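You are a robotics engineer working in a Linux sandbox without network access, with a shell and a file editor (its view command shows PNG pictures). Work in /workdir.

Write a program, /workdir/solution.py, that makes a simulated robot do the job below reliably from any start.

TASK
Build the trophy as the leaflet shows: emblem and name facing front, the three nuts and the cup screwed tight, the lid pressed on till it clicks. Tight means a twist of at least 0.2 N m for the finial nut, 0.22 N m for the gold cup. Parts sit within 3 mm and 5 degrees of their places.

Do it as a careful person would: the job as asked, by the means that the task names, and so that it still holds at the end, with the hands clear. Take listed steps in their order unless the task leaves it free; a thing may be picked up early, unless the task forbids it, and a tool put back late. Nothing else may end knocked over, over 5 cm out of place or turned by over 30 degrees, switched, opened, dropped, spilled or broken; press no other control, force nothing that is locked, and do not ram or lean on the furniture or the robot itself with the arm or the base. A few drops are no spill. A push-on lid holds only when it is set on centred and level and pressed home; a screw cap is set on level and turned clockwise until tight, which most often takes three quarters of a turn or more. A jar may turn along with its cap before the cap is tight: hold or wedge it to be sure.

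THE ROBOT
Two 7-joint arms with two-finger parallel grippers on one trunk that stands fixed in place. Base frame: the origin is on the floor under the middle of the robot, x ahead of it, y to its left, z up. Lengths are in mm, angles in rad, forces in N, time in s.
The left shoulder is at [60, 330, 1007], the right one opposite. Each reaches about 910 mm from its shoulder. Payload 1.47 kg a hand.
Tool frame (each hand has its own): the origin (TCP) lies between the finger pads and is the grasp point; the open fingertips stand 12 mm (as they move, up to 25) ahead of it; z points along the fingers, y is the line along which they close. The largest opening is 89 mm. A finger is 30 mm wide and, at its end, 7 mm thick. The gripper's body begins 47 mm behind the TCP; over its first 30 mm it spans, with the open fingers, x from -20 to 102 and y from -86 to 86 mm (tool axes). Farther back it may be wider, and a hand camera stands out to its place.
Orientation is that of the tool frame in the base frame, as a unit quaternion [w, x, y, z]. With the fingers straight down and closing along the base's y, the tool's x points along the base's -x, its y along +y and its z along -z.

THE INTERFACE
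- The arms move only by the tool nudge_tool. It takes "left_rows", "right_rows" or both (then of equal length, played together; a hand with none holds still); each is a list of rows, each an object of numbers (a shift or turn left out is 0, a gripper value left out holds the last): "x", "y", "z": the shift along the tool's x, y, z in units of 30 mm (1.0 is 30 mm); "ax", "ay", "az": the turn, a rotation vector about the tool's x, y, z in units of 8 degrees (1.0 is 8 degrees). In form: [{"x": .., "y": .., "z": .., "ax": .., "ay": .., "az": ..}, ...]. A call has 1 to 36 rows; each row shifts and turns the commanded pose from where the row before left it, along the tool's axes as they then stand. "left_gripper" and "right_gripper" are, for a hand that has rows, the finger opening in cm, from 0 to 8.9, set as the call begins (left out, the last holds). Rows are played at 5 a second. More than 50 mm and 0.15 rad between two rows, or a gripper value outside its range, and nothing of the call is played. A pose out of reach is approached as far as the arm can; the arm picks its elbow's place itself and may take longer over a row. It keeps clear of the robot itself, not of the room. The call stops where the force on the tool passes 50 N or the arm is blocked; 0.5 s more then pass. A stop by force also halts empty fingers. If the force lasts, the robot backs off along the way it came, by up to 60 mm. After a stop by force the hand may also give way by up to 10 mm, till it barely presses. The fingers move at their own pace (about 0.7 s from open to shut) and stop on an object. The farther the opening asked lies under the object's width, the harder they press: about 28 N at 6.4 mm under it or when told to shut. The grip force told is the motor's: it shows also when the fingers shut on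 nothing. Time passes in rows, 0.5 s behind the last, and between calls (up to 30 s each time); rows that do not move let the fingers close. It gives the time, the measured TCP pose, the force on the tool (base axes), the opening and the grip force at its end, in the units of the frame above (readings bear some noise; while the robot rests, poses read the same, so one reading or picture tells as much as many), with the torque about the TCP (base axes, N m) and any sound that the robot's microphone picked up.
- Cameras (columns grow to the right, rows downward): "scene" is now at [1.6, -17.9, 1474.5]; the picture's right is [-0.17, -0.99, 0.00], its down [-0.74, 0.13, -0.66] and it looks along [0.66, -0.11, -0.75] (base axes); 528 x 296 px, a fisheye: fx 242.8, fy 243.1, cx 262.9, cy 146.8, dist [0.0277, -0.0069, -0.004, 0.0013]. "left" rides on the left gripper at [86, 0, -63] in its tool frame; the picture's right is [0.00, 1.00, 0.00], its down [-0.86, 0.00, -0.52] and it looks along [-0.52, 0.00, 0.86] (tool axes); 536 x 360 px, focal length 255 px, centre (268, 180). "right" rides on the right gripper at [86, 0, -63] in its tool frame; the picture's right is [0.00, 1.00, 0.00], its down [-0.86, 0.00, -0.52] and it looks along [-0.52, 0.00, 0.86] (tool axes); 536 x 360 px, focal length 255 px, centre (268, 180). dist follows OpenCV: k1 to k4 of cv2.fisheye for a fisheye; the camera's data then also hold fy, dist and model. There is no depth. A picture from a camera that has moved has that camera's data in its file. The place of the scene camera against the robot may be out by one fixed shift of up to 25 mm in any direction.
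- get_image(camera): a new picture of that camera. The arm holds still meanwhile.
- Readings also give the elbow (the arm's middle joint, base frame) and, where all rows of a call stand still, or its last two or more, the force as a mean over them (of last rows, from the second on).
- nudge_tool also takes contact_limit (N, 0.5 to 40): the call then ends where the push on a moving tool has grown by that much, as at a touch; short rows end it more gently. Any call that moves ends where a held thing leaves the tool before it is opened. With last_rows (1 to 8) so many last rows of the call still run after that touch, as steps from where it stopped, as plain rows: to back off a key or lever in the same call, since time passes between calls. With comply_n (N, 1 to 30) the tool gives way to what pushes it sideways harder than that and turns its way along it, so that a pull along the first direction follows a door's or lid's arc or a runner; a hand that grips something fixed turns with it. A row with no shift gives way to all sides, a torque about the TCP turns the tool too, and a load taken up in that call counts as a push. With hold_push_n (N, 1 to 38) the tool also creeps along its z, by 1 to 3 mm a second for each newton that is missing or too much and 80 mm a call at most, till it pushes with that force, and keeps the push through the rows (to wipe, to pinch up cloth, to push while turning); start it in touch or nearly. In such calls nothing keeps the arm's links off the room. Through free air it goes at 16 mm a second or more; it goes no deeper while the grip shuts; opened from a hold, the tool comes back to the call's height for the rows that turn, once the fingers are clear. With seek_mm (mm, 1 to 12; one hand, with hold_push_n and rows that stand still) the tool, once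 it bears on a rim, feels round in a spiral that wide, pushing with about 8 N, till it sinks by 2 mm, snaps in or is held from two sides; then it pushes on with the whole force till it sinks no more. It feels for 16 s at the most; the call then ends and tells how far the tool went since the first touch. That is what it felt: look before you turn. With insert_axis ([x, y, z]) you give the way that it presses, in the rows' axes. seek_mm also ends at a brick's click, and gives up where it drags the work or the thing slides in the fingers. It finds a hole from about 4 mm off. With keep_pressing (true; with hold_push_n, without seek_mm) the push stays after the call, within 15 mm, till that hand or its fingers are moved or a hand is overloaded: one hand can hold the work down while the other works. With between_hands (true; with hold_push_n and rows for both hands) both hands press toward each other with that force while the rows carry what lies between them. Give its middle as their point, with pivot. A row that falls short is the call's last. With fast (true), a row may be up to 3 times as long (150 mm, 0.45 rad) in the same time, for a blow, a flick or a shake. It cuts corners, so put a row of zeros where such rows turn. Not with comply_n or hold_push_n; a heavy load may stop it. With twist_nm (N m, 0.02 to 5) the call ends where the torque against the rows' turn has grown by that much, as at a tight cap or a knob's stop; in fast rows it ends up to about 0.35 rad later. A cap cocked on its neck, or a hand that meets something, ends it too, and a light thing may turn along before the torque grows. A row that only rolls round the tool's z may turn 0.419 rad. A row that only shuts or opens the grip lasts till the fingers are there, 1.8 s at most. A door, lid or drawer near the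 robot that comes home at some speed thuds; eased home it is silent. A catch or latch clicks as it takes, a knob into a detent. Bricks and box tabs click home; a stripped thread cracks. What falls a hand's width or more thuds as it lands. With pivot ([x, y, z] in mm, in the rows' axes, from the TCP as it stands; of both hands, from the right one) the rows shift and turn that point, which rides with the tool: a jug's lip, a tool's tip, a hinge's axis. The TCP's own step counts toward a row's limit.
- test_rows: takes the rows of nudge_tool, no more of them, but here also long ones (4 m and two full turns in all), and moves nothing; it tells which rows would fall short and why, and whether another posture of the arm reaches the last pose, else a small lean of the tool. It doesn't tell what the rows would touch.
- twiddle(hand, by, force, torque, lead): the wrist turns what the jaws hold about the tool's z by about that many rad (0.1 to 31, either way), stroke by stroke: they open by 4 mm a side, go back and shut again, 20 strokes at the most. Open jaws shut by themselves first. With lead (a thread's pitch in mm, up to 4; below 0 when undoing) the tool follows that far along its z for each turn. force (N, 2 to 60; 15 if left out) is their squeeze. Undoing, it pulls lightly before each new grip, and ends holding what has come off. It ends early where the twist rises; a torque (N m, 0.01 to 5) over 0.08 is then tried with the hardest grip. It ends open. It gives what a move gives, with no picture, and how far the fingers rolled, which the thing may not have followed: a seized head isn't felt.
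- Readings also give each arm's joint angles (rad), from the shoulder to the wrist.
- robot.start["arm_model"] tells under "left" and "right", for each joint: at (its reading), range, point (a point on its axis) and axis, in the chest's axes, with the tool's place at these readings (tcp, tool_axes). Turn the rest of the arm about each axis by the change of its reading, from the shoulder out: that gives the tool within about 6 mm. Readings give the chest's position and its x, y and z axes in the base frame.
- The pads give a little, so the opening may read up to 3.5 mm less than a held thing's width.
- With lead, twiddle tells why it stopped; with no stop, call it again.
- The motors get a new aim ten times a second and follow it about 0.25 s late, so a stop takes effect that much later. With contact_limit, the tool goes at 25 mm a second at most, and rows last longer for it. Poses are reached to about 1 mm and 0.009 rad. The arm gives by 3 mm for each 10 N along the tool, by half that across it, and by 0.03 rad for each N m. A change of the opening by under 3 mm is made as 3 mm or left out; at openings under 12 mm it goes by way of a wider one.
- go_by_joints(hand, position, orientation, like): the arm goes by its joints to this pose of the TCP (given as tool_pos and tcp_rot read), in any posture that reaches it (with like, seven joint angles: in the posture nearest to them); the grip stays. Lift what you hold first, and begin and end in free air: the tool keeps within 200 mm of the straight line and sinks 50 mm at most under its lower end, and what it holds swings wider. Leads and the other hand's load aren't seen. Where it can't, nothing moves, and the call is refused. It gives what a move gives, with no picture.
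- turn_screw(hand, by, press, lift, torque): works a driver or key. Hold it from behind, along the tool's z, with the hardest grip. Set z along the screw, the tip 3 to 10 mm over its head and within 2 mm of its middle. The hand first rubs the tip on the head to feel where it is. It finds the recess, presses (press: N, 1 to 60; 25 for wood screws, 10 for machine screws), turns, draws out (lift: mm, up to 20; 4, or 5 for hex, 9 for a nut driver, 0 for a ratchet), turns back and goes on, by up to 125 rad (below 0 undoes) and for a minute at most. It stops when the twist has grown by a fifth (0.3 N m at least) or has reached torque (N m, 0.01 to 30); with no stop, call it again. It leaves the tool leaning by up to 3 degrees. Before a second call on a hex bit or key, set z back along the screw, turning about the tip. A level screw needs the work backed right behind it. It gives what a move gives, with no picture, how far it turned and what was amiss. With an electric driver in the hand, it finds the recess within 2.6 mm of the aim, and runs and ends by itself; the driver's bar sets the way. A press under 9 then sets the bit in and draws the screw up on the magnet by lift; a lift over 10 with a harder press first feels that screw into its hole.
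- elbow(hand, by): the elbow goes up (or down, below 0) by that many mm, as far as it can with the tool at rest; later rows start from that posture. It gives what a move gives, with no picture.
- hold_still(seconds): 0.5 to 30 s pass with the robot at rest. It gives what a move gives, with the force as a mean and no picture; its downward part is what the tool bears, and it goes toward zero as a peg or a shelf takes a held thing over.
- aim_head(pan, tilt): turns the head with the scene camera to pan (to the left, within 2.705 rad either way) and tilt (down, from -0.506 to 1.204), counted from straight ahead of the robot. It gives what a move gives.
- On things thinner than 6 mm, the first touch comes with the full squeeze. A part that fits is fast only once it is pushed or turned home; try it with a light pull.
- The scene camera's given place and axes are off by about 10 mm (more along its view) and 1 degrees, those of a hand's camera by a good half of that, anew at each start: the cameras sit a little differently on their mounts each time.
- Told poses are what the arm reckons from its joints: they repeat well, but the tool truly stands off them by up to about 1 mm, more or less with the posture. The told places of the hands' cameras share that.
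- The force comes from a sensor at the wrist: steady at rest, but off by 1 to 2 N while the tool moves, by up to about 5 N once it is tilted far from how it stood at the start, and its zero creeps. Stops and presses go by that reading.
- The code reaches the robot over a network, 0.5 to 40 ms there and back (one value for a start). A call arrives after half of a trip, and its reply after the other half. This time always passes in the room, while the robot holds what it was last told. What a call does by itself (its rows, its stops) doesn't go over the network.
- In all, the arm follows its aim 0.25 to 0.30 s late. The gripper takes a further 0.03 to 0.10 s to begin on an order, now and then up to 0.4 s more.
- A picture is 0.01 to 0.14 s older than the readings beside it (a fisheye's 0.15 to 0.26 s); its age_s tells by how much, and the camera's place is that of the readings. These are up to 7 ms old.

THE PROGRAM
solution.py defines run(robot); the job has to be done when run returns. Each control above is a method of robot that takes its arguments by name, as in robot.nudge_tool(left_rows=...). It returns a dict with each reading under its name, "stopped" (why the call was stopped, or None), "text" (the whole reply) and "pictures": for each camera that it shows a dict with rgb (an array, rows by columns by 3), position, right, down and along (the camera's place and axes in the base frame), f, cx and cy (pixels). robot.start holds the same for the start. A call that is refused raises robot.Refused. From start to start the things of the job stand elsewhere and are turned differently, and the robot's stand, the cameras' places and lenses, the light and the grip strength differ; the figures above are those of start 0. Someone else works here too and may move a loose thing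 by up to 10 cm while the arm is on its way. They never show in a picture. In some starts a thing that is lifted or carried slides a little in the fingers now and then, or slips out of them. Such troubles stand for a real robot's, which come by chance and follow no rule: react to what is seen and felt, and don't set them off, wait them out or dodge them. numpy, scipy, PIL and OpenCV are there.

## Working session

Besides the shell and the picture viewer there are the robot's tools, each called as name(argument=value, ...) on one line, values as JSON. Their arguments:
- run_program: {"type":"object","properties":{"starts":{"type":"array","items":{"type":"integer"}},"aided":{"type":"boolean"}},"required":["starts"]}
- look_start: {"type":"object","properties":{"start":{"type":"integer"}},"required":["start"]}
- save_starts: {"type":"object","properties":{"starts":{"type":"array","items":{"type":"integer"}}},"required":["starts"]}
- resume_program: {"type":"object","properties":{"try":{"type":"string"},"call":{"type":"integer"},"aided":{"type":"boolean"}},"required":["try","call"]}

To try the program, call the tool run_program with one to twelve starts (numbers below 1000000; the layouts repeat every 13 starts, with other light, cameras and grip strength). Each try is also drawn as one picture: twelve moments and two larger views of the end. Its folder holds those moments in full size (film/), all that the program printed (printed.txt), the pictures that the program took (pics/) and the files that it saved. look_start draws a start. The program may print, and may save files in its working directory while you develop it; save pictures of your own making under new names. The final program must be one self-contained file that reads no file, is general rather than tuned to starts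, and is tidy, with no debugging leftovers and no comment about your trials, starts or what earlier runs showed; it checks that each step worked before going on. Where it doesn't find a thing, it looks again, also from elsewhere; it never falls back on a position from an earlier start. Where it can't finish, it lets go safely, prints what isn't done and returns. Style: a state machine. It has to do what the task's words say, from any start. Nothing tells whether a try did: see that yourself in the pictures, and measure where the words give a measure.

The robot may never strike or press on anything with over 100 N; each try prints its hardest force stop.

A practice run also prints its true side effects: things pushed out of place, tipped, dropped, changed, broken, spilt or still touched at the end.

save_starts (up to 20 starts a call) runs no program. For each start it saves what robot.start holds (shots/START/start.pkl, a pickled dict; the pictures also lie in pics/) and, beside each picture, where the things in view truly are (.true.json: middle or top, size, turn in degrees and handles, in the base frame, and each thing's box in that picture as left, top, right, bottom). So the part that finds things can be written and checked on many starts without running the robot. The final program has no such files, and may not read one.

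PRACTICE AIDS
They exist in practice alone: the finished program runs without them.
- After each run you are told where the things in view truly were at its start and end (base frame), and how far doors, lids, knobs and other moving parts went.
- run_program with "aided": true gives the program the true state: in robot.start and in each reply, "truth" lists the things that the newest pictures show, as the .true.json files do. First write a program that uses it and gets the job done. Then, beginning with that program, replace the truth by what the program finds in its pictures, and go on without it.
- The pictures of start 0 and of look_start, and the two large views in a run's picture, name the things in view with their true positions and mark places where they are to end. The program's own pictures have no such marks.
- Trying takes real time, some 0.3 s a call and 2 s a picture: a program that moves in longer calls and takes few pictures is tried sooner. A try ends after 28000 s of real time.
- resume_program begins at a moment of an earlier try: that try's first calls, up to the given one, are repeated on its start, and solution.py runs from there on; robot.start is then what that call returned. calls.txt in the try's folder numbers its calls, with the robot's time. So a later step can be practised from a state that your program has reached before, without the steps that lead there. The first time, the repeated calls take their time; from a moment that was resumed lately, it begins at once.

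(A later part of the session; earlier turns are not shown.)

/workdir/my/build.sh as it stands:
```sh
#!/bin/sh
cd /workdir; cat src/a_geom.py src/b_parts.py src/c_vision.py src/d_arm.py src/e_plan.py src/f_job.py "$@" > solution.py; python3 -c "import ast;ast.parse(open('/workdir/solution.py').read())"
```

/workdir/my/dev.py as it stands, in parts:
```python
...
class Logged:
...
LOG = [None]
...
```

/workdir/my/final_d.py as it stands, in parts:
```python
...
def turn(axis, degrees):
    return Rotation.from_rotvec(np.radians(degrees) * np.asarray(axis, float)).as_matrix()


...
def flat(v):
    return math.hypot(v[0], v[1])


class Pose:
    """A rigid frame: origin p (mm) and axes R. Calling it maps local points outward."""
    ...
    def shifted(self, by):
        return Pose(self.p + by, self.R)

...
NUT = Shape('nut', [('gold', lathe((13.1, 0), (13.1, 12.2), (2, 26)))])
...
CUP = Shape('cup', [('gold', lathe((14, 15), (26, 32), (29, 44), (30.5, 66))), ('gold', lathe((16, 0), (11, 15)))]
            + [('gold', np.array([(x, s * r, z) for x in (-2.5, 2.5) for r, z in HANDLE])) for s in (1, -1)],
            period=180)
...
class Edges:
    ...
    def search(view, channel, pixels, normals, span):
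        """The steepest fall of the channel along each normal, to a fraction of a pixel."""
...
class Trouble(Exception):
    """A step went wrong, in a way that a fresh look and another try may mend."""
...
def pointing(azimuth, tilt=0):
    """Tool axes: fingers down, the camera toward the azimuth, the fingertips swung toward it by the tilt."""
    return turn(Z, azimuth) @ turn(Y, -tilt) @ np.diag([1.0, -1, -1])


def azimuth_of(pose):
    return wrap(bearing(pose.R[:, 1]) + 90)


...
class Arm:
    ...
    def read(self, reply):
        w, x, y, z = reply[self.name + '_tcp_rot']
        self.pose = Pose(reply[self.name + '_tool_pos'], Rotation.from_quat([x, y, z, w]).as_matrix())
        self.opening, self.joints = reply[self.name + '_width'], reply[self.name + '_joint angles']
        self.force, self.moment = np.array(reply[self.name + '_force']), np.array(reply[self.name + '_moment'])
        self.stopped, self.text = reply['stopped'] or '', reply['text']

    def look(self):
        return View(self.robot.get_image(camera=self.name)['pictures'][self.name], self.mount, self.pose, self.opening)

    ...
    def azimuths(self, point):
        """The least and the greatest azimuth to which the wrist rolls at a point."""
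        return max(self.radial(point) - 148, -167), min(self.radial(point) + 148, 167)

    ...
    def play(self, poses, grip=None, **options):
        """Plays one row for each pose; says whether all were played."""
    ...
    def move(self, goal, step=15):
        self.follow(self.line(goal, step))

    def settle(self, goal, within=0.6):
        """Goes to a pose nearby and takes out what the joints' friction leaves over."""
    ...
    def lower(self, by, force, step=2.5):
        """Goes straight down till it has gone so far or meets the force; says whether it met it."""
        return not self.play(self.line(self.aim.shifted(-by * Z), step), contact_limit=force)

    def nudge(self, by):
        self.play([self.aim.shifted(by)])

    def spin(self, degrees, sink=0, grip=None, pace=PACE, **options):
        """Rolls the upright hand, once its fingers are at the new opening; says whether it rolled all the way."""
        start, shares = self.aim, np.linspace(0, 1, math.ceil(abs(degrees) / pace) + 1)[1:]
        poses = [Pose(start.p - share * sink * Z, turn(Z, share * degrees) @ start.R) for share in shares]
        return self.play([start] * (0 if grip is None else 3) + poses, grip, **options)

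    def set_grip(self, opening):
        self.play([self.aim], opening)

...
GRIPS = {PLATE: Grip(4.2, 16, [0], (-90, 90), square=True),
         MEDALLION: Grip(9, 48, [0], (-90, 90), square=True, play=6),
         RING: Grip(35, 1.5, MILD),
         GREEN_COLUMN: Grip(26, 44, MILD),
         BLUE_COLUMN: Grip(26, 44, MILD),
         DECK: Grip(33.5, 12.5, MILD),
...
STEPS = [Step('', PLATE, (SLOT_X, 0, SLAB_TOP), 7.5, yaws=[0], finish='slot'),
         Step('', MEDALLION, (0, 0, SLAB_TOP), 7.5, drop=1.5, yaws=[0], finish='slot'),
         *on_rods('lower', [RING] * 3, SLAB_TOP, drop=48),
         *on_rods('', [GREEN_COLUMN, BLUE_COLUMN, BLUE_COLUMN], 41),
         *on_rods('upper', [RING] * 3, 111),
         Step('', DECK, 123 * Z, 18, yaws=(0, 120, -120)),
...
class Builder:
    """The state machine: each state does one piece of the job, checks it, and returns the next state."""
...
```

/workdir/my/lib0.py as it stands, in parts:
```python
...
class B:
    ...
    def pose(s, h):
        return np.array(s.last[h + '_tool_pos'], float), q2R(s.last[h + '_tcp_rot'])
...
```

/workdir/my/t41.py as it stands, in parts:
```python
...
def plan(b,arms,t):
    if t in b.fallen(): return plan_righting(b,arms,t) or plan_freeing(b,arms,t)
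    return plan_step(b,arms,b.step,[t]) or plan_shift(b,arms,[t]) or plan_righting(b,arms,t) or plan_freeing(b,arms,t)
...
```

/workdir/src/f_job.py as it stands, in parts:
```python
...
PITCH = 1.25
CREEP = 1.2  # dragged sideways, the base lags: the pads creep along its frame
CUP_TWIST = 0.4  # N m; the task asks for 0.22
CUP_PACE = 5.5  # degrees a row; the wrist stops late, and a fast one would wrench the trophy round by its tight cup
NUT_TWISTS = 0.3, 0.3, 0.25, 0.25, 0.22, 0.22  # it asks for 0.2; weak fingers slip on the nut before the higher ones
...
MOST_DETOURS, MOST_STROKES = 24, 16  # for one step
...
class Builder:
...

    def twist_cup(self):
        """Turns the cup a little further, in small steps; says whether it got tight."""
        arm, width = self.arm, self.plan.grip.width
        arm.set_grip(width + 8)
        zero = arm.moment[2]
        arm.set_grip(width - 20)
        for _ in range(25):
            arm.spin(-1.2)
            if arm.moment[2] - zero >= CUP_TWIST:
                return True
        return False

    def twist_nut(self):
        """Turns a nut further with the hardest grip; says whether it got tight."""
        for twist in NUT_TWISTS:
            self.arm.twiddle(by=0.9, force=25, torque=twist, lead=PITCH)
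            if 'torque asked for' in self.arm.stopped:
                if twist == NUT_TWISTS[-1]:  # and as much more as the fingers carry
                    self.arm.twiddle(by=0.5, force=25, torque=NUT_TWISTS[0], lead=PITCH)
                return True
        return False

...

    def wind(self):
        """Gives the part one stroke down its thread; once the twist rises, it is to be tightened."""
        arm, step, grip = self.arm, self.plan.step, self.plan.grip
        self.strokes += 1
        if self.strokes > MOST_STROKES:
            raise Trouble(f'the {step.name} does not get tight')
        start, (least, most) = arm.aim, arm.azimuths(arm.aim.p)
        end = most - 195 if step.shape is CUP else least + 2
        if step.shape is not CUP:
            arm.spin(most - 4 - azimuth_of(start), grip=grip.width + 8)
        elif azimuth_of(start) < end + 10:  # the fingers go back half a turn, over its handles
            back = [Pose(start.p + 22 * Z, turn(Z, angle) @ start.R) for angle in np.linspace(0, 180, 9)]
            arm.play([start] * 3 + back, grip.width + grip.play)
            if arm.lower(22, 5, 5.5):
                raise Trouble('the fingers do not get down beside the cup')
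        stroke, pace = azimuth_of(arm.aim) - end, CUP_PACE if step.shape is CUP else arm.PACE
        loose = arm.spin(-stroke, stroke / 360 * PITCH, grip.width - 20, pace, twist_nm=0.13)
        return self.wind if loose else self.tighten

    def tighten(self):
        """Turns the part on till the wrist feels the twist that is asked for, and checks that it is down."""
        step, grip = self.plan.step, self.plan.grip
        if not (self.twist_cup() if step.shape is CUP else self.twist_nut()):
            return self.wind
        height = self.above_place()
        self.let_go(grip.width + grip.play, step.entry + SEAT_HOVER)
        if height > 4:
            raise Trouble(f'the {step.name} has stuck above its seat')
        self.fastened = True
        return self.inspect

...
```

```bash
cd /workdir && python3 - <<'EOF'
import glob,re
for f in sorted(glob.glob('runs/*/log.txt')):
    L=open(f).read().split('\n')
    for i,l in enumerate(L):
        if l.startswith('== tighten [17]'):
            out=[]
            prev=L[i-1]
            m=re.search(r'Mz (\S+) w (\S+)',prev); row=re.search(r'row (\d+)',prev)
            for k in L[i+1:]:
                if k.startswith('=='): nxt=k; break
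                mm=re.search(r'Mz (\S+) w (\S+)',k)
                if mm: out.append(('g' if 'gripp' in k else 'T' if ' tw ' in k else '')+mm.group(1).replace('0.','.'))
            print(f[5:-8], m and m.groups(), row and row.group(1), ' '.join(out)[:170], nxt[3:10])
EOF
```

```text
024_start26 ('-0.01', '60.7') 11 g-.01 g-.06 -.03 .03 -.05 .03 -.06 -.01 .04 -.06 -.03 .03 .02 -.04 .03 -.04 -.06 .03 -.01 .03 .02 -.02 -.01 -.04 .01 .66 g-.02 -.02 inspect
029_start14 ('-0.25', '60.9') 11 g.0 g.09 -.2 .18 .36 g.0 .0 inspect
029_start17 ('-0.18', '60.4') 8 g-.01 g.15 -.12 .18 .12 .29 g.0 -.01 inspect
029_start18 ('-0.05', '59.9') 11 g-.01 g-.04 -.04 .02 .02 .0 -.03 .02 .01 .01 .04 .03 .03 .04 .03 .04 .0 .05 .03 .04 .01 -.03 .04 -.01 .05 .05 .01 .04 -.03 -.04 .04 .0 .04 g-.01 -.01 recover
029_start20 ('-0.04', '59.2') 9 g.02 g-.06 -.1 .02 .09 .08 .25 .14 .34 g.02 .01 inspect
029_start25 ('0.07', '58.7') 11 g.02 g.06 .07 .03 -.01 -.03 .02 .05 .07 .07 .07 .02 .02 .02 .04 .07 .07 .02 .07 .07 .07 .02 .02 .02 .04 .02 .02 .04 .02 .0 .01 .06 .04 g.02 .02 recover
029_start28 ('0.03', '60.8') 5 g.01 g-.02 -.02 -.03 .32 g.01 .0 inspect
029_start29 ('-0.25', '60.7') 6 g.0 g.03 -.18 .34 g-.01 -.01 inspect
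029_start32 ('-0.05', '58.9') 9 g.0 g.01 -.04 .04 .04 .05 .04 .04 .04 .05 -.02 .05 .04 .05 -.01 .04 .04 .02 .04 .04 .04 .04 .01 .05 .05 .04 -.04 .05 .05 .06 .07 .07 .58 g.0 .0 recover
029_start34 ('-0.1', '58.8') 9 g-.01 g.04 -.18 .24 .22 .22 .36 g-.01 -.01 inspect
029_start35 ('-0.13', '60.5') 8 g-.01 g-.19 -.23 .24 .25 .21 .32 g-.02 -.02 inspect
029_start37 ('-0.29', '60.0') 6 g-.01 g-.02 -.22 .65 g-.01 -.01 inspect
030_start39 ('-0.24', '58.9') 7 g.0 g.01 .34 g-.01 .0 inspect
030_start41 ('-0.01', '59.5') 10 g-.02 g.03 .03 .03 .03 .03 .04 .03 .02 .59 g-.02 -.02 inspect
030_start42 ('-0.04', '60.5') 8 g.0 g-.04 .05 -.02 .05 .06 .05 .02 .3 g.01 .01 inspect
030_start43 ('0.09', '59.2') 10 g.03 g.03 .81 g.03 .03 inspect
030_start44 ('-0.32', '60.8') 11 g-.01 g-.16 .6 g-.01 .0 inspect
030_start45 ('0.04', '58.8') 7 g-.01 g-.03 .04 -.01 .04 .03 .01 -.02 .47 g-.01 -.01 inspect
030_start46 ('0.06', '58.7') 9 g.02 g-.02 .06 .05 .05 .06 .05 .04 .28 .06 .06 .05 .05 .11 .77 g.01 .01 inspect
030_start47 ('-0.18', '60.3') 6 g-.02 g-.06 .16 .12 .21 .29 g-.01 -.01 inspect
030_start48 ('-0.04', '60.0') 8 g.01 g-.02 .04 -.02 -.01 .05 .07 .17 .14 .41 g.01 .01 inspect
030_start49 ('0.04', '58.8') 9 g.03 g-.01 .08 .06 .04 .06 .08 .06 .08 .08 .07 .05 .08 .04 .04 .08 .07 .08 -.01 .04 .05 .03 g.08 tighten
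030_start49 ('0.08', '60.8') 6 g.04 g.06 -.01 .04 .08 -.01 .06 .08 -.01 .33 .63 g.03 .04 inspect
045_start128 ('-0.03', '59.1') 10 g.04 g-.01 .12 .14 .15 .17 .19 .17 .25 .27 .28 .3 .36 .42 .36 .5 g.03 .04 inspect
047_start135 ('-0.15', '60.8') 11 g.02 g-.04 .36 .41 .3 .44 g.02 .01 inspect
047_start136 ('-0.39', '60.7') 11 g.01 g.01 .41 .54 g.01 .0 inspect
047_start140 ('-0.25', '60.9') 11 g.0 g.18 .33 .28 .34 .42 g.0 .0 inspect
```

```bash
cd /workdir && cat > my/xh.py <<'EOF'

def setup(robot):
    import types
    global r, b, arm
    r = LOG[0] = Logged(robot); r.troubles = 0; b = Builder(r); arm = b.arm = b.arms[1]
    b.plan = types.SimpleNamespace(step=STEPS[17], grip=GRIPS[CUP])
def tr(tag=''):
    arm.look(); print('   ', tag, 'az %.1f' % azimuth_of(arm.pose), arm.pose.p, [(o['name'][-4:], o['centre'][2], o['yaw'], o['tilt']) for o in r.truth if o['name'] in ('trophy deck', 'gold cup', 'green collar', 'cup stem')])
def steps(n, by=-1.2, lim=0.45, **k):
    for i in range(n):
        arm.spin(by, **k); print('      ', arm.force, arm.moment, arm.opening)
        if abs(arm.moment[2]) > lim: break
EOF
cat > my/x135.py <<'EOF'
def run(robot):
    setup(robot)
    arm.set_grip(68.8); arm.set_grip(40.8)
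    steps(25); tr('first stop')
    steps(5, 1.2); tr('back')
    steps(25); tr('second stop')
    arm.set_grip(68.8); arm.set_grip(40.8)
    steps(25); tr('regrip')
    arm.set_grip(68.8); arm.nudge(3 * Z); arm.set_grip(40.8)
    steps(25); tr('higher')
    steps(3, 1.2); arm.nudge(2 * Z)
    steps(25); tr('pull')
    arm.set_grip(78)
EOF
my/build.sh my/dev.py my/xh.py my/x135.py
```

```text
(no output)
```

resume_program(try="046_start135", call=532, aided=true)

```text
start 135: the program ran to its end; ended at 1094 s after 63 calls; force stops 0; side effects: none; picture: runs/054_start135/film.png
truly, at the start (base frame, mm): gold ring middle [603.0, 39.0, 746.0], turned -82.0 degrees; gold ring middle [629.0, 107.0, 746.0], turned -109.0 degrees; blue column middle [734.0, 136.0, 775.0], turned -103.0 degrees; gold ring middle [604.0, 183.0, 746.0], turned -89.0 degrees; gold ring middle [672.0, 173.0, 746.0], turned -83.0 degrees; blue column middle [745.0, 195.0, 775.0], turned -102.0 degrees; gold ring middle [616.0, 294.0, 746.0], turned -82.0 degrees; gold ring middle [614.0, 239.0, 746.0], turned -91.0 degrees; green column middle [739.0, 284.0, 775.0], turned -100.0 degrees; emblem medallion middle [698.0, 376.0, 768.0], turned -84.0 degrees; name plate middle [609.0, 385.0, 763.0], turned -110.0 degrees; trophy deck middle [782.0, -225.0, 774.0], turned -83.0 degrees; cup stem middle [628.0, -327.0, 753.0], turned -106.0 degrees; green collar middle [607.0, -445.0, 745.0], turned -96.0 degrees; finial nut middle [598.0, -131.0, 753.0], turned -113.0 degrees; finial nut middle [652.0, -179.0, 753.0], turned -93.0 degrees
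truly, at the end (base frame, mm): blue column middle [596.0, -97.0, 816.0], turned -99.0 degrees; blue column middle [615.0, 2.0, 816.0], turned -99.0 degrees; name plate middle [562.0, -39.0, 786.0], turned -101.0 degrees; trophy deck middle [634.0, -53.0, 897.0], turned -101.0 degrees; cup stem middle [634.0, -54.0, 900.0], turned -87.0 degrees; green collar middle [635.0, -53.0, 918.0], turned -62.0 degrees; finial nut middle [615.0, 2.0, 886.0], turned -120.0 degrees; finial nut middle [691.0, -64.0, 886.0], turned -107.0 degrees; finial nut middle [596.0, -97.0, 886.0], turned -20.0 degrees; gold cup middle [634.0, -53.0, 956.0], turned -6.0 degrees; cup lid middle [704.0, -424.0, 758.0], turned -68.0 degrees; trophy base middle [632.0, -53.0, 811.0], turned -101.0 degrees; plate holder middle [612.0, 385.0, 747.0], turned -110.0 degrees; leaflet middle [924.0, 329.0, 873.0], turned -99.0 degrees
56.0, 18.0, 0)]
       [2.3 3.  0. ] [-0.1   0.1   0.33] 60.8
       [2.  3.7 0.1] [-0.11  0.1  -0.39] 60.8
       [2.8 4.  0.7] [-0.41  0.52 -0.04] 60.8
       [1.  2.9 1.7] [-0.1   0.17 -0.04] 60.8
       [2.6 4.3 0.2] [-0.1   0.3  -0.04] 60.8
    back az 144.8 [634.7 -53.1 986.6] [('deck', 897.0, -101.0, 0), ('stem', 900.0, -87.0, 0), ('llar', 918.0, -61.0, 0), (' cup', 956.0, 22.0, 0)]
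       [1.1 3.2 1.2] [-0.05  0.14  0.05] 60.8
       [4.3 5.4 0.1] [-0.14  0.14  0.06] 60.8
       [1.7 3.8 2. ] [-0.34  0.43  0.03] 60.8
       [1.2 2.3 0.3] [ 0.26 -0.32  0.07] 60.8
       [4.2 5.4 0.1] [-0.21  0.22  0.05] 60.8
       [2.4 3.3 0.3] [-0.27  0.45  0.05] 60.8
       [1.9 3.1 0.2] [-0.05 -0.04  0.07] 60.8
       [2.3 2.9 0. ] [-0.07  0.05  0.09] 60.8
       [2.1 2.5 0.1] [ 0.06 -0.18  0.1 ] 60.8
       [2.1 1.8 0.1] [ 0.06 -0.12  0.11] 60.8
       [2.8 2.1 0.1] [-0.1   0.06  0.11] 60.8
       [2.5 1.6 0.2] [ 0.05 -0.18  0.12] 60.8
       [3.1 1.5 0.2] [-0.08  0.08  0.14] 60.8
       [ 0.  -0.3  0. ] [ 0.37 -0.33  0.18] 60.8
       [-0.5 -0.2  0.2] [ 0.27 -0.56  0.2 ] 60.8
       [0.4 0.4 0. ] [ 0.23 -0.53  0.22] 60.8
       [-0.4  0.2  0.1] [ 0.23 -0.53  0.25] 60.8
       [0.3 0.4 0. ] [ 0.23 -0.54  0.29] 60.8
       [-0.6  0.2 -0.2] [ 0.23 -0.57  0.29] 60.8
       [0.1 0.6 0. ] [ 0.19 -0.57  0.32] 60.8
       [2.4 1.5 0.1] [-0.07  0.03  0.35] 60.8
       [2.4 1.2 0.2] [ 0.04 -0.18  0.37] 60.8
       [-0.8  0.8  0. ] [-0.07  0.03  0.42] 60.8
       [-1.5  0.5  0.1] [ 0.05 -0.2   0.47] 60.8
    second stop az 116.8 [634.3 -53.2 986.5] [('deck', 897.0, -101.0, 0), ('stem', 900.0, -87.0, 0), ('llar', 918.0, -62.0, 0), (' cup', 956.0, -5.0, 0)]
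       [-1.1  1.6  3.4] [-0.2   0.62  0.48] 60.8
    regrip az 115.7 [634.  -52.9 987. ] [('deck', 897.0, -101.0, 0), ('stem', 900.0, -87.0, 0), ('llar', 918.0, -62.0, 0), (' cup', 956.0, -6.0, 0)]
       [0.9 3.  0.7] [-0.12  0.26  0.45] 60.8
       [0.8 3.1 0.1] [-0.13  0.24  0.59] 60.8
    higher az 113.7 [633.9 -52.7 989.7] [('deck', 897.0, -101.0, 0), ('stem', 900.0, -87.0, 0), ('llar', 918.0, -62.0, 0), (' cup', 956.0, -7.0, 0)]
       [-2.4  2.2  3.2] [-0.09  0.48  0.01] 60.8
       [-2.   2.9  2.4] [-0.1   0.49 -0.37] 60.8
       [-0.5  4.5  0.7] [-0.22  0.32 -0.44] 60.8
       [ 2.3  5.7 -5.2] [ 0.08 -0.17  0.29] 60.8
       [ 1.3  3.8 -1.4] [-0.22  0.66  0.46] 60.8
    pull az 114.7 [634.2 -53.2 989.6] [('deck', 897.0, -101.0, 0), ('stem', 900.0, -87.0, 0), ('llar', 918.0, -62.0, 0), (' cup', 956.0, -6.0, 0)]
```

```bash
cd /workdir && head -20 runs/054_start135/printed.txt
```

```text
       [2.  2.6 1.2] [-0.06  0.13  0.04] 60.8
       [4.  4.4 0.2] [-0.31  0.39  0.04] 60.8
       [1.9 3.2 0.2] [ 0.13 -0.14  0.06] 60.8
       [4.8 5.3 0.1] [-0.23  0.26  0.04] 60.8
       [1.5 3.3 0.8] [ 0.15 -0.1   0.05] 60.8
       [4.  5.1 0.4] [-0.36  0.45  0.05] 60.8
       [2.9 4.9 0.3] [ 0.1  -0.27  0.06] 60.8
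       [3.6 4.7 0.7] [-0.3   0.5   0.05] 60.8
       [2.9 4.7 0.1] [ 0.08 -0.26  0.07] 60.8
       [1.2 2.1 0.4] [-0.04  0.11  0.32] 60.8
       [0.8 0.8 0.2] [-0.05  0.08  0.72] 60.8
    first stop az 140.3 [634.6 -53.2 986.6] [('deck', 897.0, -101.0, 0), ('stem', 900.0, -87.0, 0), ('llar', 918.0, -61.0, 0), (' cup', 956.0, 18.0, 0)]
       [2.3 3.  0. ] [-0.1   0.1   0.33] 60.8
       [2.  3.7 0.1] [-0.11  0.1  -0.39] 60.8
       [2.8 4.  0.7] [-0.41  0.52 -0.04] 60.8
       [1.  2.9 1.7] [-0.1   0.17 -0.04] 60.8
       [2.6 4.3 0.2] [-0.1   0.3  -0.04] 60.8
    back az 144.8 [634.7 -53.1 986.6] [('deck', 897.0, -101.0, 0), ('stem', 900.0, -87.0, 0), ('llar', 918.0, -61.0, 0), (' cup', 956.0, 22.0, 0)]
       [1.1 3.2 1.2] [-0.05  0.14  0.05] 60.8
       [4.3 5.4 0.1] [-0.14  0.14  0.06] 60.8
```

```bash
cd /workdir && grep -h -B1 -A3 "== tighten \[1[234]\]" runs/047_*/log.txt runs/045*/log.txt | cut -c1-420 | grep -v "^--" | grep -v "rows=[123] " | head -40
```

```text
439 nu r rows=16 twist=0.13 gripp=0.57 > [691.4, -54.1, 898.2] F [2.1, 0.8, 0.1] Mz -0.04 w 25.6 t 777.8 stopped in row 12 (right hand): the torque grew by the amount asked
== tighten [12]  
440 tw r by=0.9 force=25 torqu=0.3 lead=1.25 > [691.3, -54.0, 898.1] F [0.7, 0.5, -0.2] Mz 0.01 w 38.4 t 789.5 fingers rolled: 0.017 strokes: 2 stopped: the twist at the wrist rose to the torque asked for
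471 nu r rows=16 twist=0.13 gripp=0.57 > [604.8, -104.1, 899.1] F [-0.4, 0.0, 0.8] Mz -0.08 w 25.6 t 872.9 stopped in row 12 (right hand): the torque grew by the amount asked
== tighten [13]  
472 tw r by=0.9 force=25 torqu=0.3 lead=1.25 > [604.7, -104.1, 899.1] F [0.5, 0.6, 0.1] Mz 0.01 w 38.4 t 885.1 fingers rolled: 0.157 strokes: 2 stopped: the twist at the wrist rose to the torque asked for
507 nu r rows=15 twist=0.13 gripp=0.57 > [604.7, -3.2, 899.0] F [0.6, -0.3, 0.1] Mz -0.27 w 25.6 t 973.9 stopped in row 14 (right hand): the torque grew by the amount asked
== tighten [14]  
508 tw r by=0.9 force=25 torqu=0.3 lead=1.25 > [604.9, -3.5, 898.9] F [0.7, 0.4, 0.0] Mz 0.01 w 38.4 t 985.6 fingers rolled: 0.017 strokes: 2 stopped: the twist at the wrist rose to the torque asked for
392 nu r rows=16 twist=0.13 gripp=0.57 > [692.7, -52.7, 899.1] F [-0.4, -1.4, -0.2] Mz -0.13 w 25.7 t 679.8 stopped in row 12 (right hand): the torque grew by the amount asked
== tighten [12]  
393 tw r by=0.9 force=25 torqu=0.3 lead=1.25 > [692.2, -53.8, 898.9] F [-0.2, 0.0, -0.1] Mz 0.01 w 38.9 t 694.9 fingers rolled: 0.908 strokes: 2
394 tw r by=0.9 force=25 torqu=0.3 lead=1.25 > [691.3, -53.7, 898.9] F [-0.2, -0.1, -0.3] Mz 0.01 w 39.3 t 702.2 fingers rolled: 0.908 strokes: 1
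395 tw r by=0.9 force=25 torqu=0.25 lead=1.25 > [691.7, -53.2, 898.7] F [-0.4, 0.0, -0.2] Mz 0.01 w 39.6 t 723.2 fingers rolled: 0.559 strokes: 2 stopped: the twist at the wrist rose to the torque asked for
431 nu r rows=16 twist=0.13 gripp=0.57 > [606.0, -105.0, 898.8] F [0.3, 0.9, 0.3] Mz -0.2 w 25.7 t 819.1 stopped in row 12 (right hand): the torque grew by the amount asked
== tighten [13]  
432 tw r by=0.9 force=25 torqu=0.3 lead=1.25 > [605.8, -104.7, 898.7] F [-0.3, 0.3, -0.3] Mz 0.01 w 38.9 t 833.1 fingers rolled: 0.908 strokes: 2
433 tw r by=0.9 force=25 torqu=0.3 lead=1.25 > [605.9, -105.2, 898.6] F [-0.2, 0.3, -0.2] Mz 0.01 w 39.3 t 840.8 fingers rolled: 0.908 strokes: 1
434 tw r by=0.9 force=25 torqu=0.25 lead=1.25 > [606.1, -104.8, 899.1] F [-0.4, 0.3, -0.2] Mz 0.0 w 38.9 t 863.0 fingers rolled: 0.908 strokes: 3
467 nu r rows=15 twist=0.13 gripp=0.57 > [603.7, -4.6, 900.1] F [-0.1, 0.5, -0.3] Mz -0.19 w 25.7 t 964.4 stopped in row 15 (right hand): the torque grew by the amount asked
== tighten [14]  
468 tw r by=0.9 force=25 torqu=0.3 lead=1.25 > [604.1, -3.8, 899.9] F [-0.3, 0.4, -0.1] Mz 0.01 w 38.9 t 979.3 fingers rolled: 0.908 strokes: 2
469 tw r by=0.9 force=25 torqu=0.3 lead=1.25 > [604.2, -3.1, 899.7] F [-0.3, 0.5, -0.3] Mz 0.0 w 39.3 t 992.8 fingers rolled: 0.908 strokes: 1
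470 tw r by=0.9 force=25 torqu=0.25 lead=1.25 > [603.9, -3.6, 900.6] F [-0.3, 0.5, -0.1] Mz 0.01 w 39.3 t 1006.9 fingers rolled: 0.908 strokes: 1
367 nu r rows=16 twist=0.13 gripp=0.57 > [693.1, -54.4, 899.3] F [0.7, -0.7, 0.1] Mz -0.08 w 25.5 t 671.3 stopped in row 11 (right hand): the torque grew by the amount asked
== tighten [12]  
368 tw r by=0.9 force=25 torqu=0.3 lead=1.25 > [693.2, -54.3, 899.0] F [0.5, -0.2, 0.4] Mz 0.0 w 38.8 t 686.4 fingers rolled: 0.908 strokes: 2
369 tw r by=0.9 force=25 torqu=0.3 lead=1.25 > [693.2, -54.3, 898.9] F [0.4, 0.1, 0.1] Mz 0.02 w 39.1 t 698.5 fingers rolled: 0.157 strokes: 2 stopped: the twist at the wrist rose to the torque asked for
400 nu r rows=16 twist=0.13 gripp=0.57 > [607.3, -105.3, 898.2] F [0.7, -0.6, 1.0] Mz -0.1 w 25.5 t 785.1 stopped in row 13 (right hand): the torque grew by the amount asked
== tighten [13]  
401 tw r by=0.9 force=25 torqu=0.3 lead=1.25 > [606.9, -105.2, 898.2] F [0.5, 0.0, 0.4] Mz 0.01 w 38.4 t 799.8 fingers rolled: 0.908 strokes: 2
402 tw r by=0.9 force=25 torqu=0.3 lead=1.25 > [606.8, -106.6, 898.1] F [0.7, -0.1, 0.3] Mz 0.0 w 38.8 t 807.5 fingers rolled: 0.908 strokes: 1
403 tw r by=0.9 force=25 torqu=0.25 lead=1.25 > [606.6, -106.4, 898.2] F [0.8, 0.0, 0.3] Mz 0.0 w 39.1 t 820.4 fingers rolled: 0.017 strokes: 2 stopped: the twist at the wrist rose to the torque asked for
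434 nu r rows=15 twist=0.13 gripp=0.57 > [605.6, -4.1, 898.3] F [0.4, 1.6, 0.3] Mz -0.21 w 25.5 t 911.4 stopped in row 15 (right hand): the torque grew by the amount asked
== tighten [14]  
435 tw r by=0.9 force=25 torqu=0.3 lead=1.25 > [605.5, -3.7, 898.4] F [0.7, -0.3, 0.3] Mz 0.01 w 38.4 t 923.5 fingers rolled: 0.0 strokes: 2 stopped: the twist at the wrist rose to the torque asked for
103 nu r rows=15 twist=0.13 gripp=0.57 > [600.9, -1.9, 900.2] F [-1.0, -1.3, 0.4] Mz -0.13 w 25.5 t 1454.7 stopped in row 14 (right hand): the torque grew by the amount asked
== tighten [14]  
104 tw r by=0.9 force=25 torqu=0.3 lead=1.25 > [601.0, -1.7, 899.2] F [0.1, -0.4, -0.2] Mz 0.04 w 38.1 t 1470.4 fingers rolled: 0.908 strokes: 2
105 tw r by=0.9 force=25 torqu=0.3 lead=1.25 > [600.6, -1.8, 899.1] F [0.1, -0.2, 0.0] Mz 0.04 w 38.7 t 1484.7 fingers rolled: 0.908 strokes: 1
```

```bash
cd /workdir && cat >> my/xh.py <<'EOF'
def cup_off():
    arm.set_grip(78); arm.aim = Pose((634.5, -53.3, 986.4), pointing(152))
    for k in range(11):
        start = arm.aim
        arm.play([start] * 3 + [Pose(start.p + 22 * Z, turn(Z, -a) @ start.R) for a in np.linspace(0, 180, 9)], 78)
        arm.lower(22, 5, 5.5)
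        arm.spin(180, -0.625, 40)
    arm.move(arm.aim.shifted(40 * Z)); arm.move(Pose((620, -330, 1030), pointing(100))); arm.move(Pose((620, -330, 830), pointing(100))); arm.lower(40, 5, 5); arm.set_grip(85); arm.move(Pose((620, -330, 1030), pointing(100)))
def nut_yaw():
    arm.look(); o = [o for o in r.truth if o['name'] == 'finial nut' and flat(np.array(o['centre']) - arm.pose.p) < 8]
    return o[0]['yaw'] if o else None
def curve(n, by, lim=9):
    out = []
    for i in range(n):
        arm.spin(by); out.append(int(round(arm.moment[2] * 100)))
        if abs(arm.moment[2]) > lim: break
    return out
def to_nut(x, y, az=0):
    arm.set_grip(40); arm.move(Pose((*arm.aim.p[:2], 960), arm.aim.R)); arm.move(Pose((x, y, 960), pointing(az))); arm.settle(Pose((x, y, 898.5), pointing(az)))
EOF
cat > my/x135.py <<'EOF'
def run(robot):
    setup(robot)
    cup_off()
    print('calls', r.n)
    for x, y in (596, -96.7), (615, 2), (691, -64):
        to_nut(x, y)
        arm.set_grip(5.7); print('nut', arm.force, arm.moment, nut_yaw())
        print(' back', curve(16, 2.5), nut_yaw())
        for i in range(3): print(' forth', curve(10, -2), nut_yaw())
    arm.set_grip(40)
EOF
my/build.sh my/dev.py my/xh.py my/x135.py
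```

```text
(no output)
```

resume_program(try="046_start135", call=532, aided=true)

```text
start 135: the program ran to its end; ended at 1283 s after 211 calls; force stops 0; side effects: none; picture: runs/055_start135/film.png
truly, at the start (base frame, mm): gold ring middle [603.0, 39.0, 746.0], turned -82.0 degrees; gold ring middle [629.0, 107.0, 746.0], turned -109.0 degrees; blue column middle [734.0, 136.0, 775.0], turned -103.0 degrees; gold ring middle [604.0, 183.0, 746.0], turned -89.0 degrees; gold ring middle [672.0, 173.0, 746.0], turned -83.0 degrees; blue column middle [745.0, 195.0, 775.0], turned -102.0 degrees; gold ring middle [616.0, 294.0, 746.0], turned -82.0 degrees; gold ring middle [614.0, 239.0, 746.0], turned -91.0 degrees; green column middle [739.0, 284.0, 775.0], turned -100.0 degrees; emblem medallion middle [698.0, 376.0, 768.0], turned -84.0 degrees; name plate middle [609.0, 385.0, 763.0], turned -110.0 degrees; trophy deck middle [782.0, -225.0, 774.0], turned -83.0 degrees; cup stem middle [628.0, -327.0, 753.0], turned -106.0 degrees; green collar middle [607.0, -445.0, 745.0], turned -96.0 degrees; finial nut middle [598.0, -131.0, 753.0], turned -113.0 degrees; finial nut middle [652.0, -179.0, 753.0], turned -93.0 degrees
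truly, at the end (base frame, mm): gold ring middle [690.0, -63.0, 775.0], turned -138.0 degrees; blue column middle [596.0, -97.0, 816.0], turned -99.0 degrees; blue column middle [615.0, 2.0, 816.0], turned -98.0 degrees; gold ring middle [691.0, -64.0, 857.0], turned -75.0 degrees; green column middle [690.0, -64.0, 816.0], turned -141.0 degrees; name plate middle [562.0, -39.0, 786.0], turned -100.0 degrees; trophy deck middle [634.0, -53.0, 897.0], turned -101.0 degrees; cup stem middle [634.0, -54.0, 900.0], turned -87.0 degrees; green collar middle [634.0, -53.0, 918.0], turned -61.0 degrees; finial nut middle [614.0, 2.0, 886.0], turned -121.0 degrees; finial nut middle [691.0, -64.0, 886.0], turned -112.0 degrees; finial nut middle [596.0, -97.0, 886.0], turned -32.0 degrees; gold cup middle [620.0, -331.0, 773.0], turned 156.0 degrees; trophy base middle [632.0, -53.0, 811.0], turned -101.0 degrees; plate holder middle [612.0, 385.0, 747.0], turned -110.0 degrees; leaflet middle [924.0, 329.0, 873.0], turned -99.0 degrees
calls 40
nut [0.8 2.6 0.8] [-0.2   0.03  0.05] -20.0
 back [-16, -13, -7, -9, -7, -7, -14, -10, -4, 5, -5, 0, 1, 1, -2, 2] 6.0
 forth [4, 4, 5, 5, 5, 3, 9, 0, 13, 13] -14.0
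 forth [19, 22, 26, 26, 30, 28, 28, 34, 32, 31] -28.0
 forth [30, 10, 25, 28, 11, 26, 24, 13, 13, 17] -32.0
nut [0.7 2.7 0.9] [-0.23  0.08  0.03] -119.0
 back [-25, -20, -1, 0, 0, -5, -4, 1, 0, -1, 0, 1, 0, -1, 0, 0] -80.0
 forth [5, 3, 3, 3, 5, 1, 3, 3, 2, 6] -100.0
 forth [5, 9, 7, 14, 14, 10, 14, 13, 9, 7] -110.0
 forth [19, 22, 21, 28, 29, 31, 29, 28, 33, 30] -121.0
nut [0.9 3.  0.5] [0.1  0.   0.06] -107.0
 back [-22, -16, -8, -9, -3, -3, -2, -1, 0, 0, 0, -1, -1, -1, -2, -1] -68.0
 forth [3, 4, 3, 5, 5, 4, 4, 4, 5, 5] -87.0
 forth [6, 7, 8, 5, 14, 15, 21, 24, 23, 27] -106.0
 forth [32, 36, 29, 35, 31, 30, 28, 28, 9, 26] -112.0
```

```bash
cd /workdir && python3 - <<'EOF'
p='src/f_job.py'; s=open(p).read()
a=s.index('    def twist_cup(self):'); b=s.index('    def twist_nut(self):')
s=s[:a]+'''    def twist_cup(self):
        """Turns the cup further in small steps; says whether it got tight.

        On its seat, the twist rises slowly and lasts. A twist that leaps is a snag, which turning back frees.
        """
        arm, width, twists = self.arm, self.plan.grip.width, [0]
        arm.set_grip(width + 8)
        zero = arm.moment[2]
        arm.set_grip(width - 20)
        for _ in range(45):
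            arm.spin(-1.2)
            twists.append(arm.moment[2] - zero)
            if min(twists[-4:]) >= CUP_TWIST:
                return True
            if twists[-1] > SNAG_TWIST:
                arm.spin(8)
                twists.append(0)
        return False

'''+s[b:]
s=s.replace("CUP_TWIST = 0.4  # N m; the task asks for 0.22\n","CUP_TWIST, SNAG_TWIST = 0.29, 0.46  # N m; the task asks for 0.22\n")
a=s.index('    def wind(self):'); b=s.index('    def tighten(self):')
s=s[:a]+'''    def wind(self):
        """Gives the part one stroke down its thread; once the twist rises, it is to be tightened."""
        step = self.plan.step
        self.strokes += 1
        if self.strokes > MOST_STROKES:
            raise Trouble(f'the {step.name} does not get tight')
        return self.wind if (self.wind_cup() if step.shape is CUP else self.wind_nut()) else self.tighten

'''+s[b:]
s=s.replace('''    def twist_cup(self):''','''    def wind_nut(self):
        """Turns a nut by as much as the wrist can roll; says whether it is still loose."""
        arm, width = self.arm, self.plan.grip.width
        least, most = arm.azimuths(arm.aim.p)
        arm.spin(most - 4 - azimuth_of(arm.aim), grip=width + 8)
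        stroke = azimuth_of(arm.aim) - least - 2
        return arm.spin(-stroke, stroke / 360 * PITCH, width - 20, twist_nm=SNUG_TWIST)

    def wind_cup(self):
        """Turns the cup by up to half a turn; says whether it is still loose."""
        arm, grip, start = self.arm, self.plan.grip, self.arm.aim
        end = arm.azimuths(start.p)[1] - 195
        if azimuth_of(start) < end + 10:  # the fingers go back over its handles
            back = [Pose(start.p + 22 * Z, turn(Z, angle) @ start.R) for angle in np.linspace(0, 180, 9)]
            arm.play([start] * 3 + back, grip.width + grip.play)
            if arm.lower(22 + PITCH / 2, 5, 6):
                raise Trouble('the fingers do not get down beside the cup')
        return arm.spin(end - azimuth_of(arm.aim), 0, grip.width - 20, CUP_PACE, twist_nm=SNUG_TWIST)

    def twist_cup(self):''')
s=s.replace("CUP_TWIST, SNAG_TWIST = 0.29, 0.46  # N m; the task asks for 0.22\n","SNUG_TWIST = 0.13  # N m\nCUP_TWIST, SNAG_TWIST = 0.29, 0.46  # the task asks for 0.22\n")
open(p,'w').write(s)
EOF
cat > my/x135.py <<'EOF'
def run(robot):
    import types
    setup(robot); rng = np.random.default_rng(1)
    def cup_yaw():
        arm.look(); return [o['yaw'] for o in r.truth if o['name'] in ('gold cup', 'trophy deck')]
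    for k in range(8):
        n0 = r.n
        if k:
            arm.set_grip(68.8); arm.aim = arm.aim; arm.nudge((np.array([634.5, -53.3, 986.5]) + rng.normal(0, 0.5, 3) - arm.aim.p))
            arm.spin(min(160 - azimuth_of(arm.aim), 60), 0, 40)
            start = arm.aim
            arm.play([start] * 3 + [Pose(start.p + 22 * Z, turn(Z, -a) @ start.R) for a in np.linspace(0, 180, 9)], 78)
            arm.lower(22, 5, 5.5); arm.spin(rng.uniform(20, 120), 0, 40)
            b.strokes = 0
            while b.wind() == b.wind: pass
        n1 = r.n
        while not b.twist_cup():
            while b.wind() == b.wind: pass
        print('cup', k, r.n - n1, cup_yaw(), arm.pose.p)
    arm.set_grip(68.8); arm.spin(152 - azimuth_of(arm.aim), 0, 40)
    cup_off()
    b.plan = types.SimpleNamespace(step=STEPS[13], grip=GRIPS[NUT])
    for x, y in (596, -96.7), (615, 2), (691, -64):
        to_nut(x, y); out = []
        for k in range(7):
            arm.set_grip(36); arm.settle(Pose(np.array([x, y, 898.5]) + rng.normal(0, 0.5, 3), pointing(-100)))
            arm.spin(rng.uniform(80, 250), -0.5, 5.7)
            b.strokes = 0
            while b.wind() == b.wind: pass
            y0 = nut_yaw()
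            while not b.twist_nut():
                while b.wind() == b.wind: pass
            out.append((y0, nut_yaw()))
        print('nut', out)
    arm.set_grip(40)
EOF
my/build.sh my/dev.py my/xh.py my/x135.py
```

```text
(no output)
```

resume_program(try="046_start135", call=532, aided=true)

```text
start 135: the program ran to its end; ended at 2352 s after 714 calls; force stops 0; side effects: none; picture: runs/056_start135/film.png
truly, at the start (base frame, mm): gold ring middle [603.0, 39.0, 746.0], turned -82.0 degrees; gold ring middle [629.0, 107.0, 746.0], turned -109.0 degrees; blue column middle [734.0, 136.0, 775.0], turned -103.0 degrees; gold ring middle [604.0, 183.0, 746.0], turned -89.0 degrees; gold ring middle [672.0, 173.0, 746.0], turned -83.0 degrees; blue column middle [745.0, 195.0, 775.0], turned -102.0 degrees; gold ring middle [616.0, 294.0, 746.0], turned -82.0 degrees; gold ring middle [614.0, 239.0, 746.0], turned -91.0 degrees; green column middle [739.0, 284.0, 775.0], turned -100.0 degrees; emblem medallion middle [698.0, 376.0, 768.0], turned -84.0 degrees; name plate middle [609.0, 385.0, 763.0], turned -110.0 degrees; trophy deck middle [782.0, -225.0, 774.0], turned -83.0 degrees; cup stem middle [628.0, -327.0, 753.0], turned -106.0 degrees; green collar middle [607.0, -445.0, 745.0], turned -96.0 degrees; finial nut middle [598.0, -131.0, 753.0], turned -113.0 degrees; finial nut middle [652.0, -179.0, 753.0], turned -93.0 degrees
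truly, at the end (base frame, mm): gold ring middle [690.0, -65.0, 775.0], turned -139.0 degrees; blue column middle [595.0, -97.0, 816.0], turned -100.0 degrees; blue column middle [616.0, 1.0, 816.0], turned -100.0 degrees; green column middle [690.0, -66.0, 816.0], turned -142.0 degrees; name plate middle [562.0, -39.0, 786.0], turned -101.0 degrees; trophy deck middle [633.0, -54.0, 897.0], turned -102.0 degrees; cup stem middle [633.0, -54.0, 900.0], turned -89.0 degrees; green collar middle [633.0, -54.0, 918.0], turned -65.0 degrees; finial nut middle [616.0, 2.0, 886.0], turned -164.0 degrees; finial nut middle [690.0, -65.0, 886.0], turned -113.0 degrees; finial nut middle [595.0, -97.0, 886.0], turned -24.0 degrees; gold cup middle [621.0, -329.0, 773.0], turned 157.0 degrees; trophy base middle [632.0, -53.0, 811.0], turned -102.0 degrees; plate holder middle [612.0, 385.0, 747.0], turned -110.0 degrees; leaflet middle [924.0, 329.0, 873.0], turned -99.0 degrees
cup 0 40 [-101.0, -5.0] [634.  -52.9 986.3]
cup 1 172 [-105.0, -8.0] [633.7 -51.7 986.7]
cup 2 9 [-105.0, -8.0] [634.5 -53.4 985.6]
cup 3 12 [-105.0, -8.0] [634.4 -53.4 985.1]
cup 4 117 [-106.0, -9.0] [633.7 -52.  986.6]
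cup 5 9 [-106.0, -8.0] [634.1 -53.3 985.3]
cup 6 9 [-106.0, -8.0] [634.  -53.1 985.1]
cup 7 12 [-106.0, -9.0] [633.4 -52.5 986.7]
nut [(-27.0, -30.0), (-25.0, -29.0), (-19.0, -29.0), (109.0, -27.0), (-11.0, -38.0), (-11.0, -30.0), (116.0, -30.0)]
nut [(-118.0, -172.0), (-171.0, -171.0), (-171.0, -171.0), (-170.0, -170.0), (-170.0, -170.0), (-169.0, -169.0), (-168.0, -170.0)]
nut [(-36.0, -147.0), (-147.0, -147.0), (-147.0, -147.0), (-77.0, -114.0), (-108.0, -113.0), (61.0, -109.0), (-70.0, -113.0)]
```

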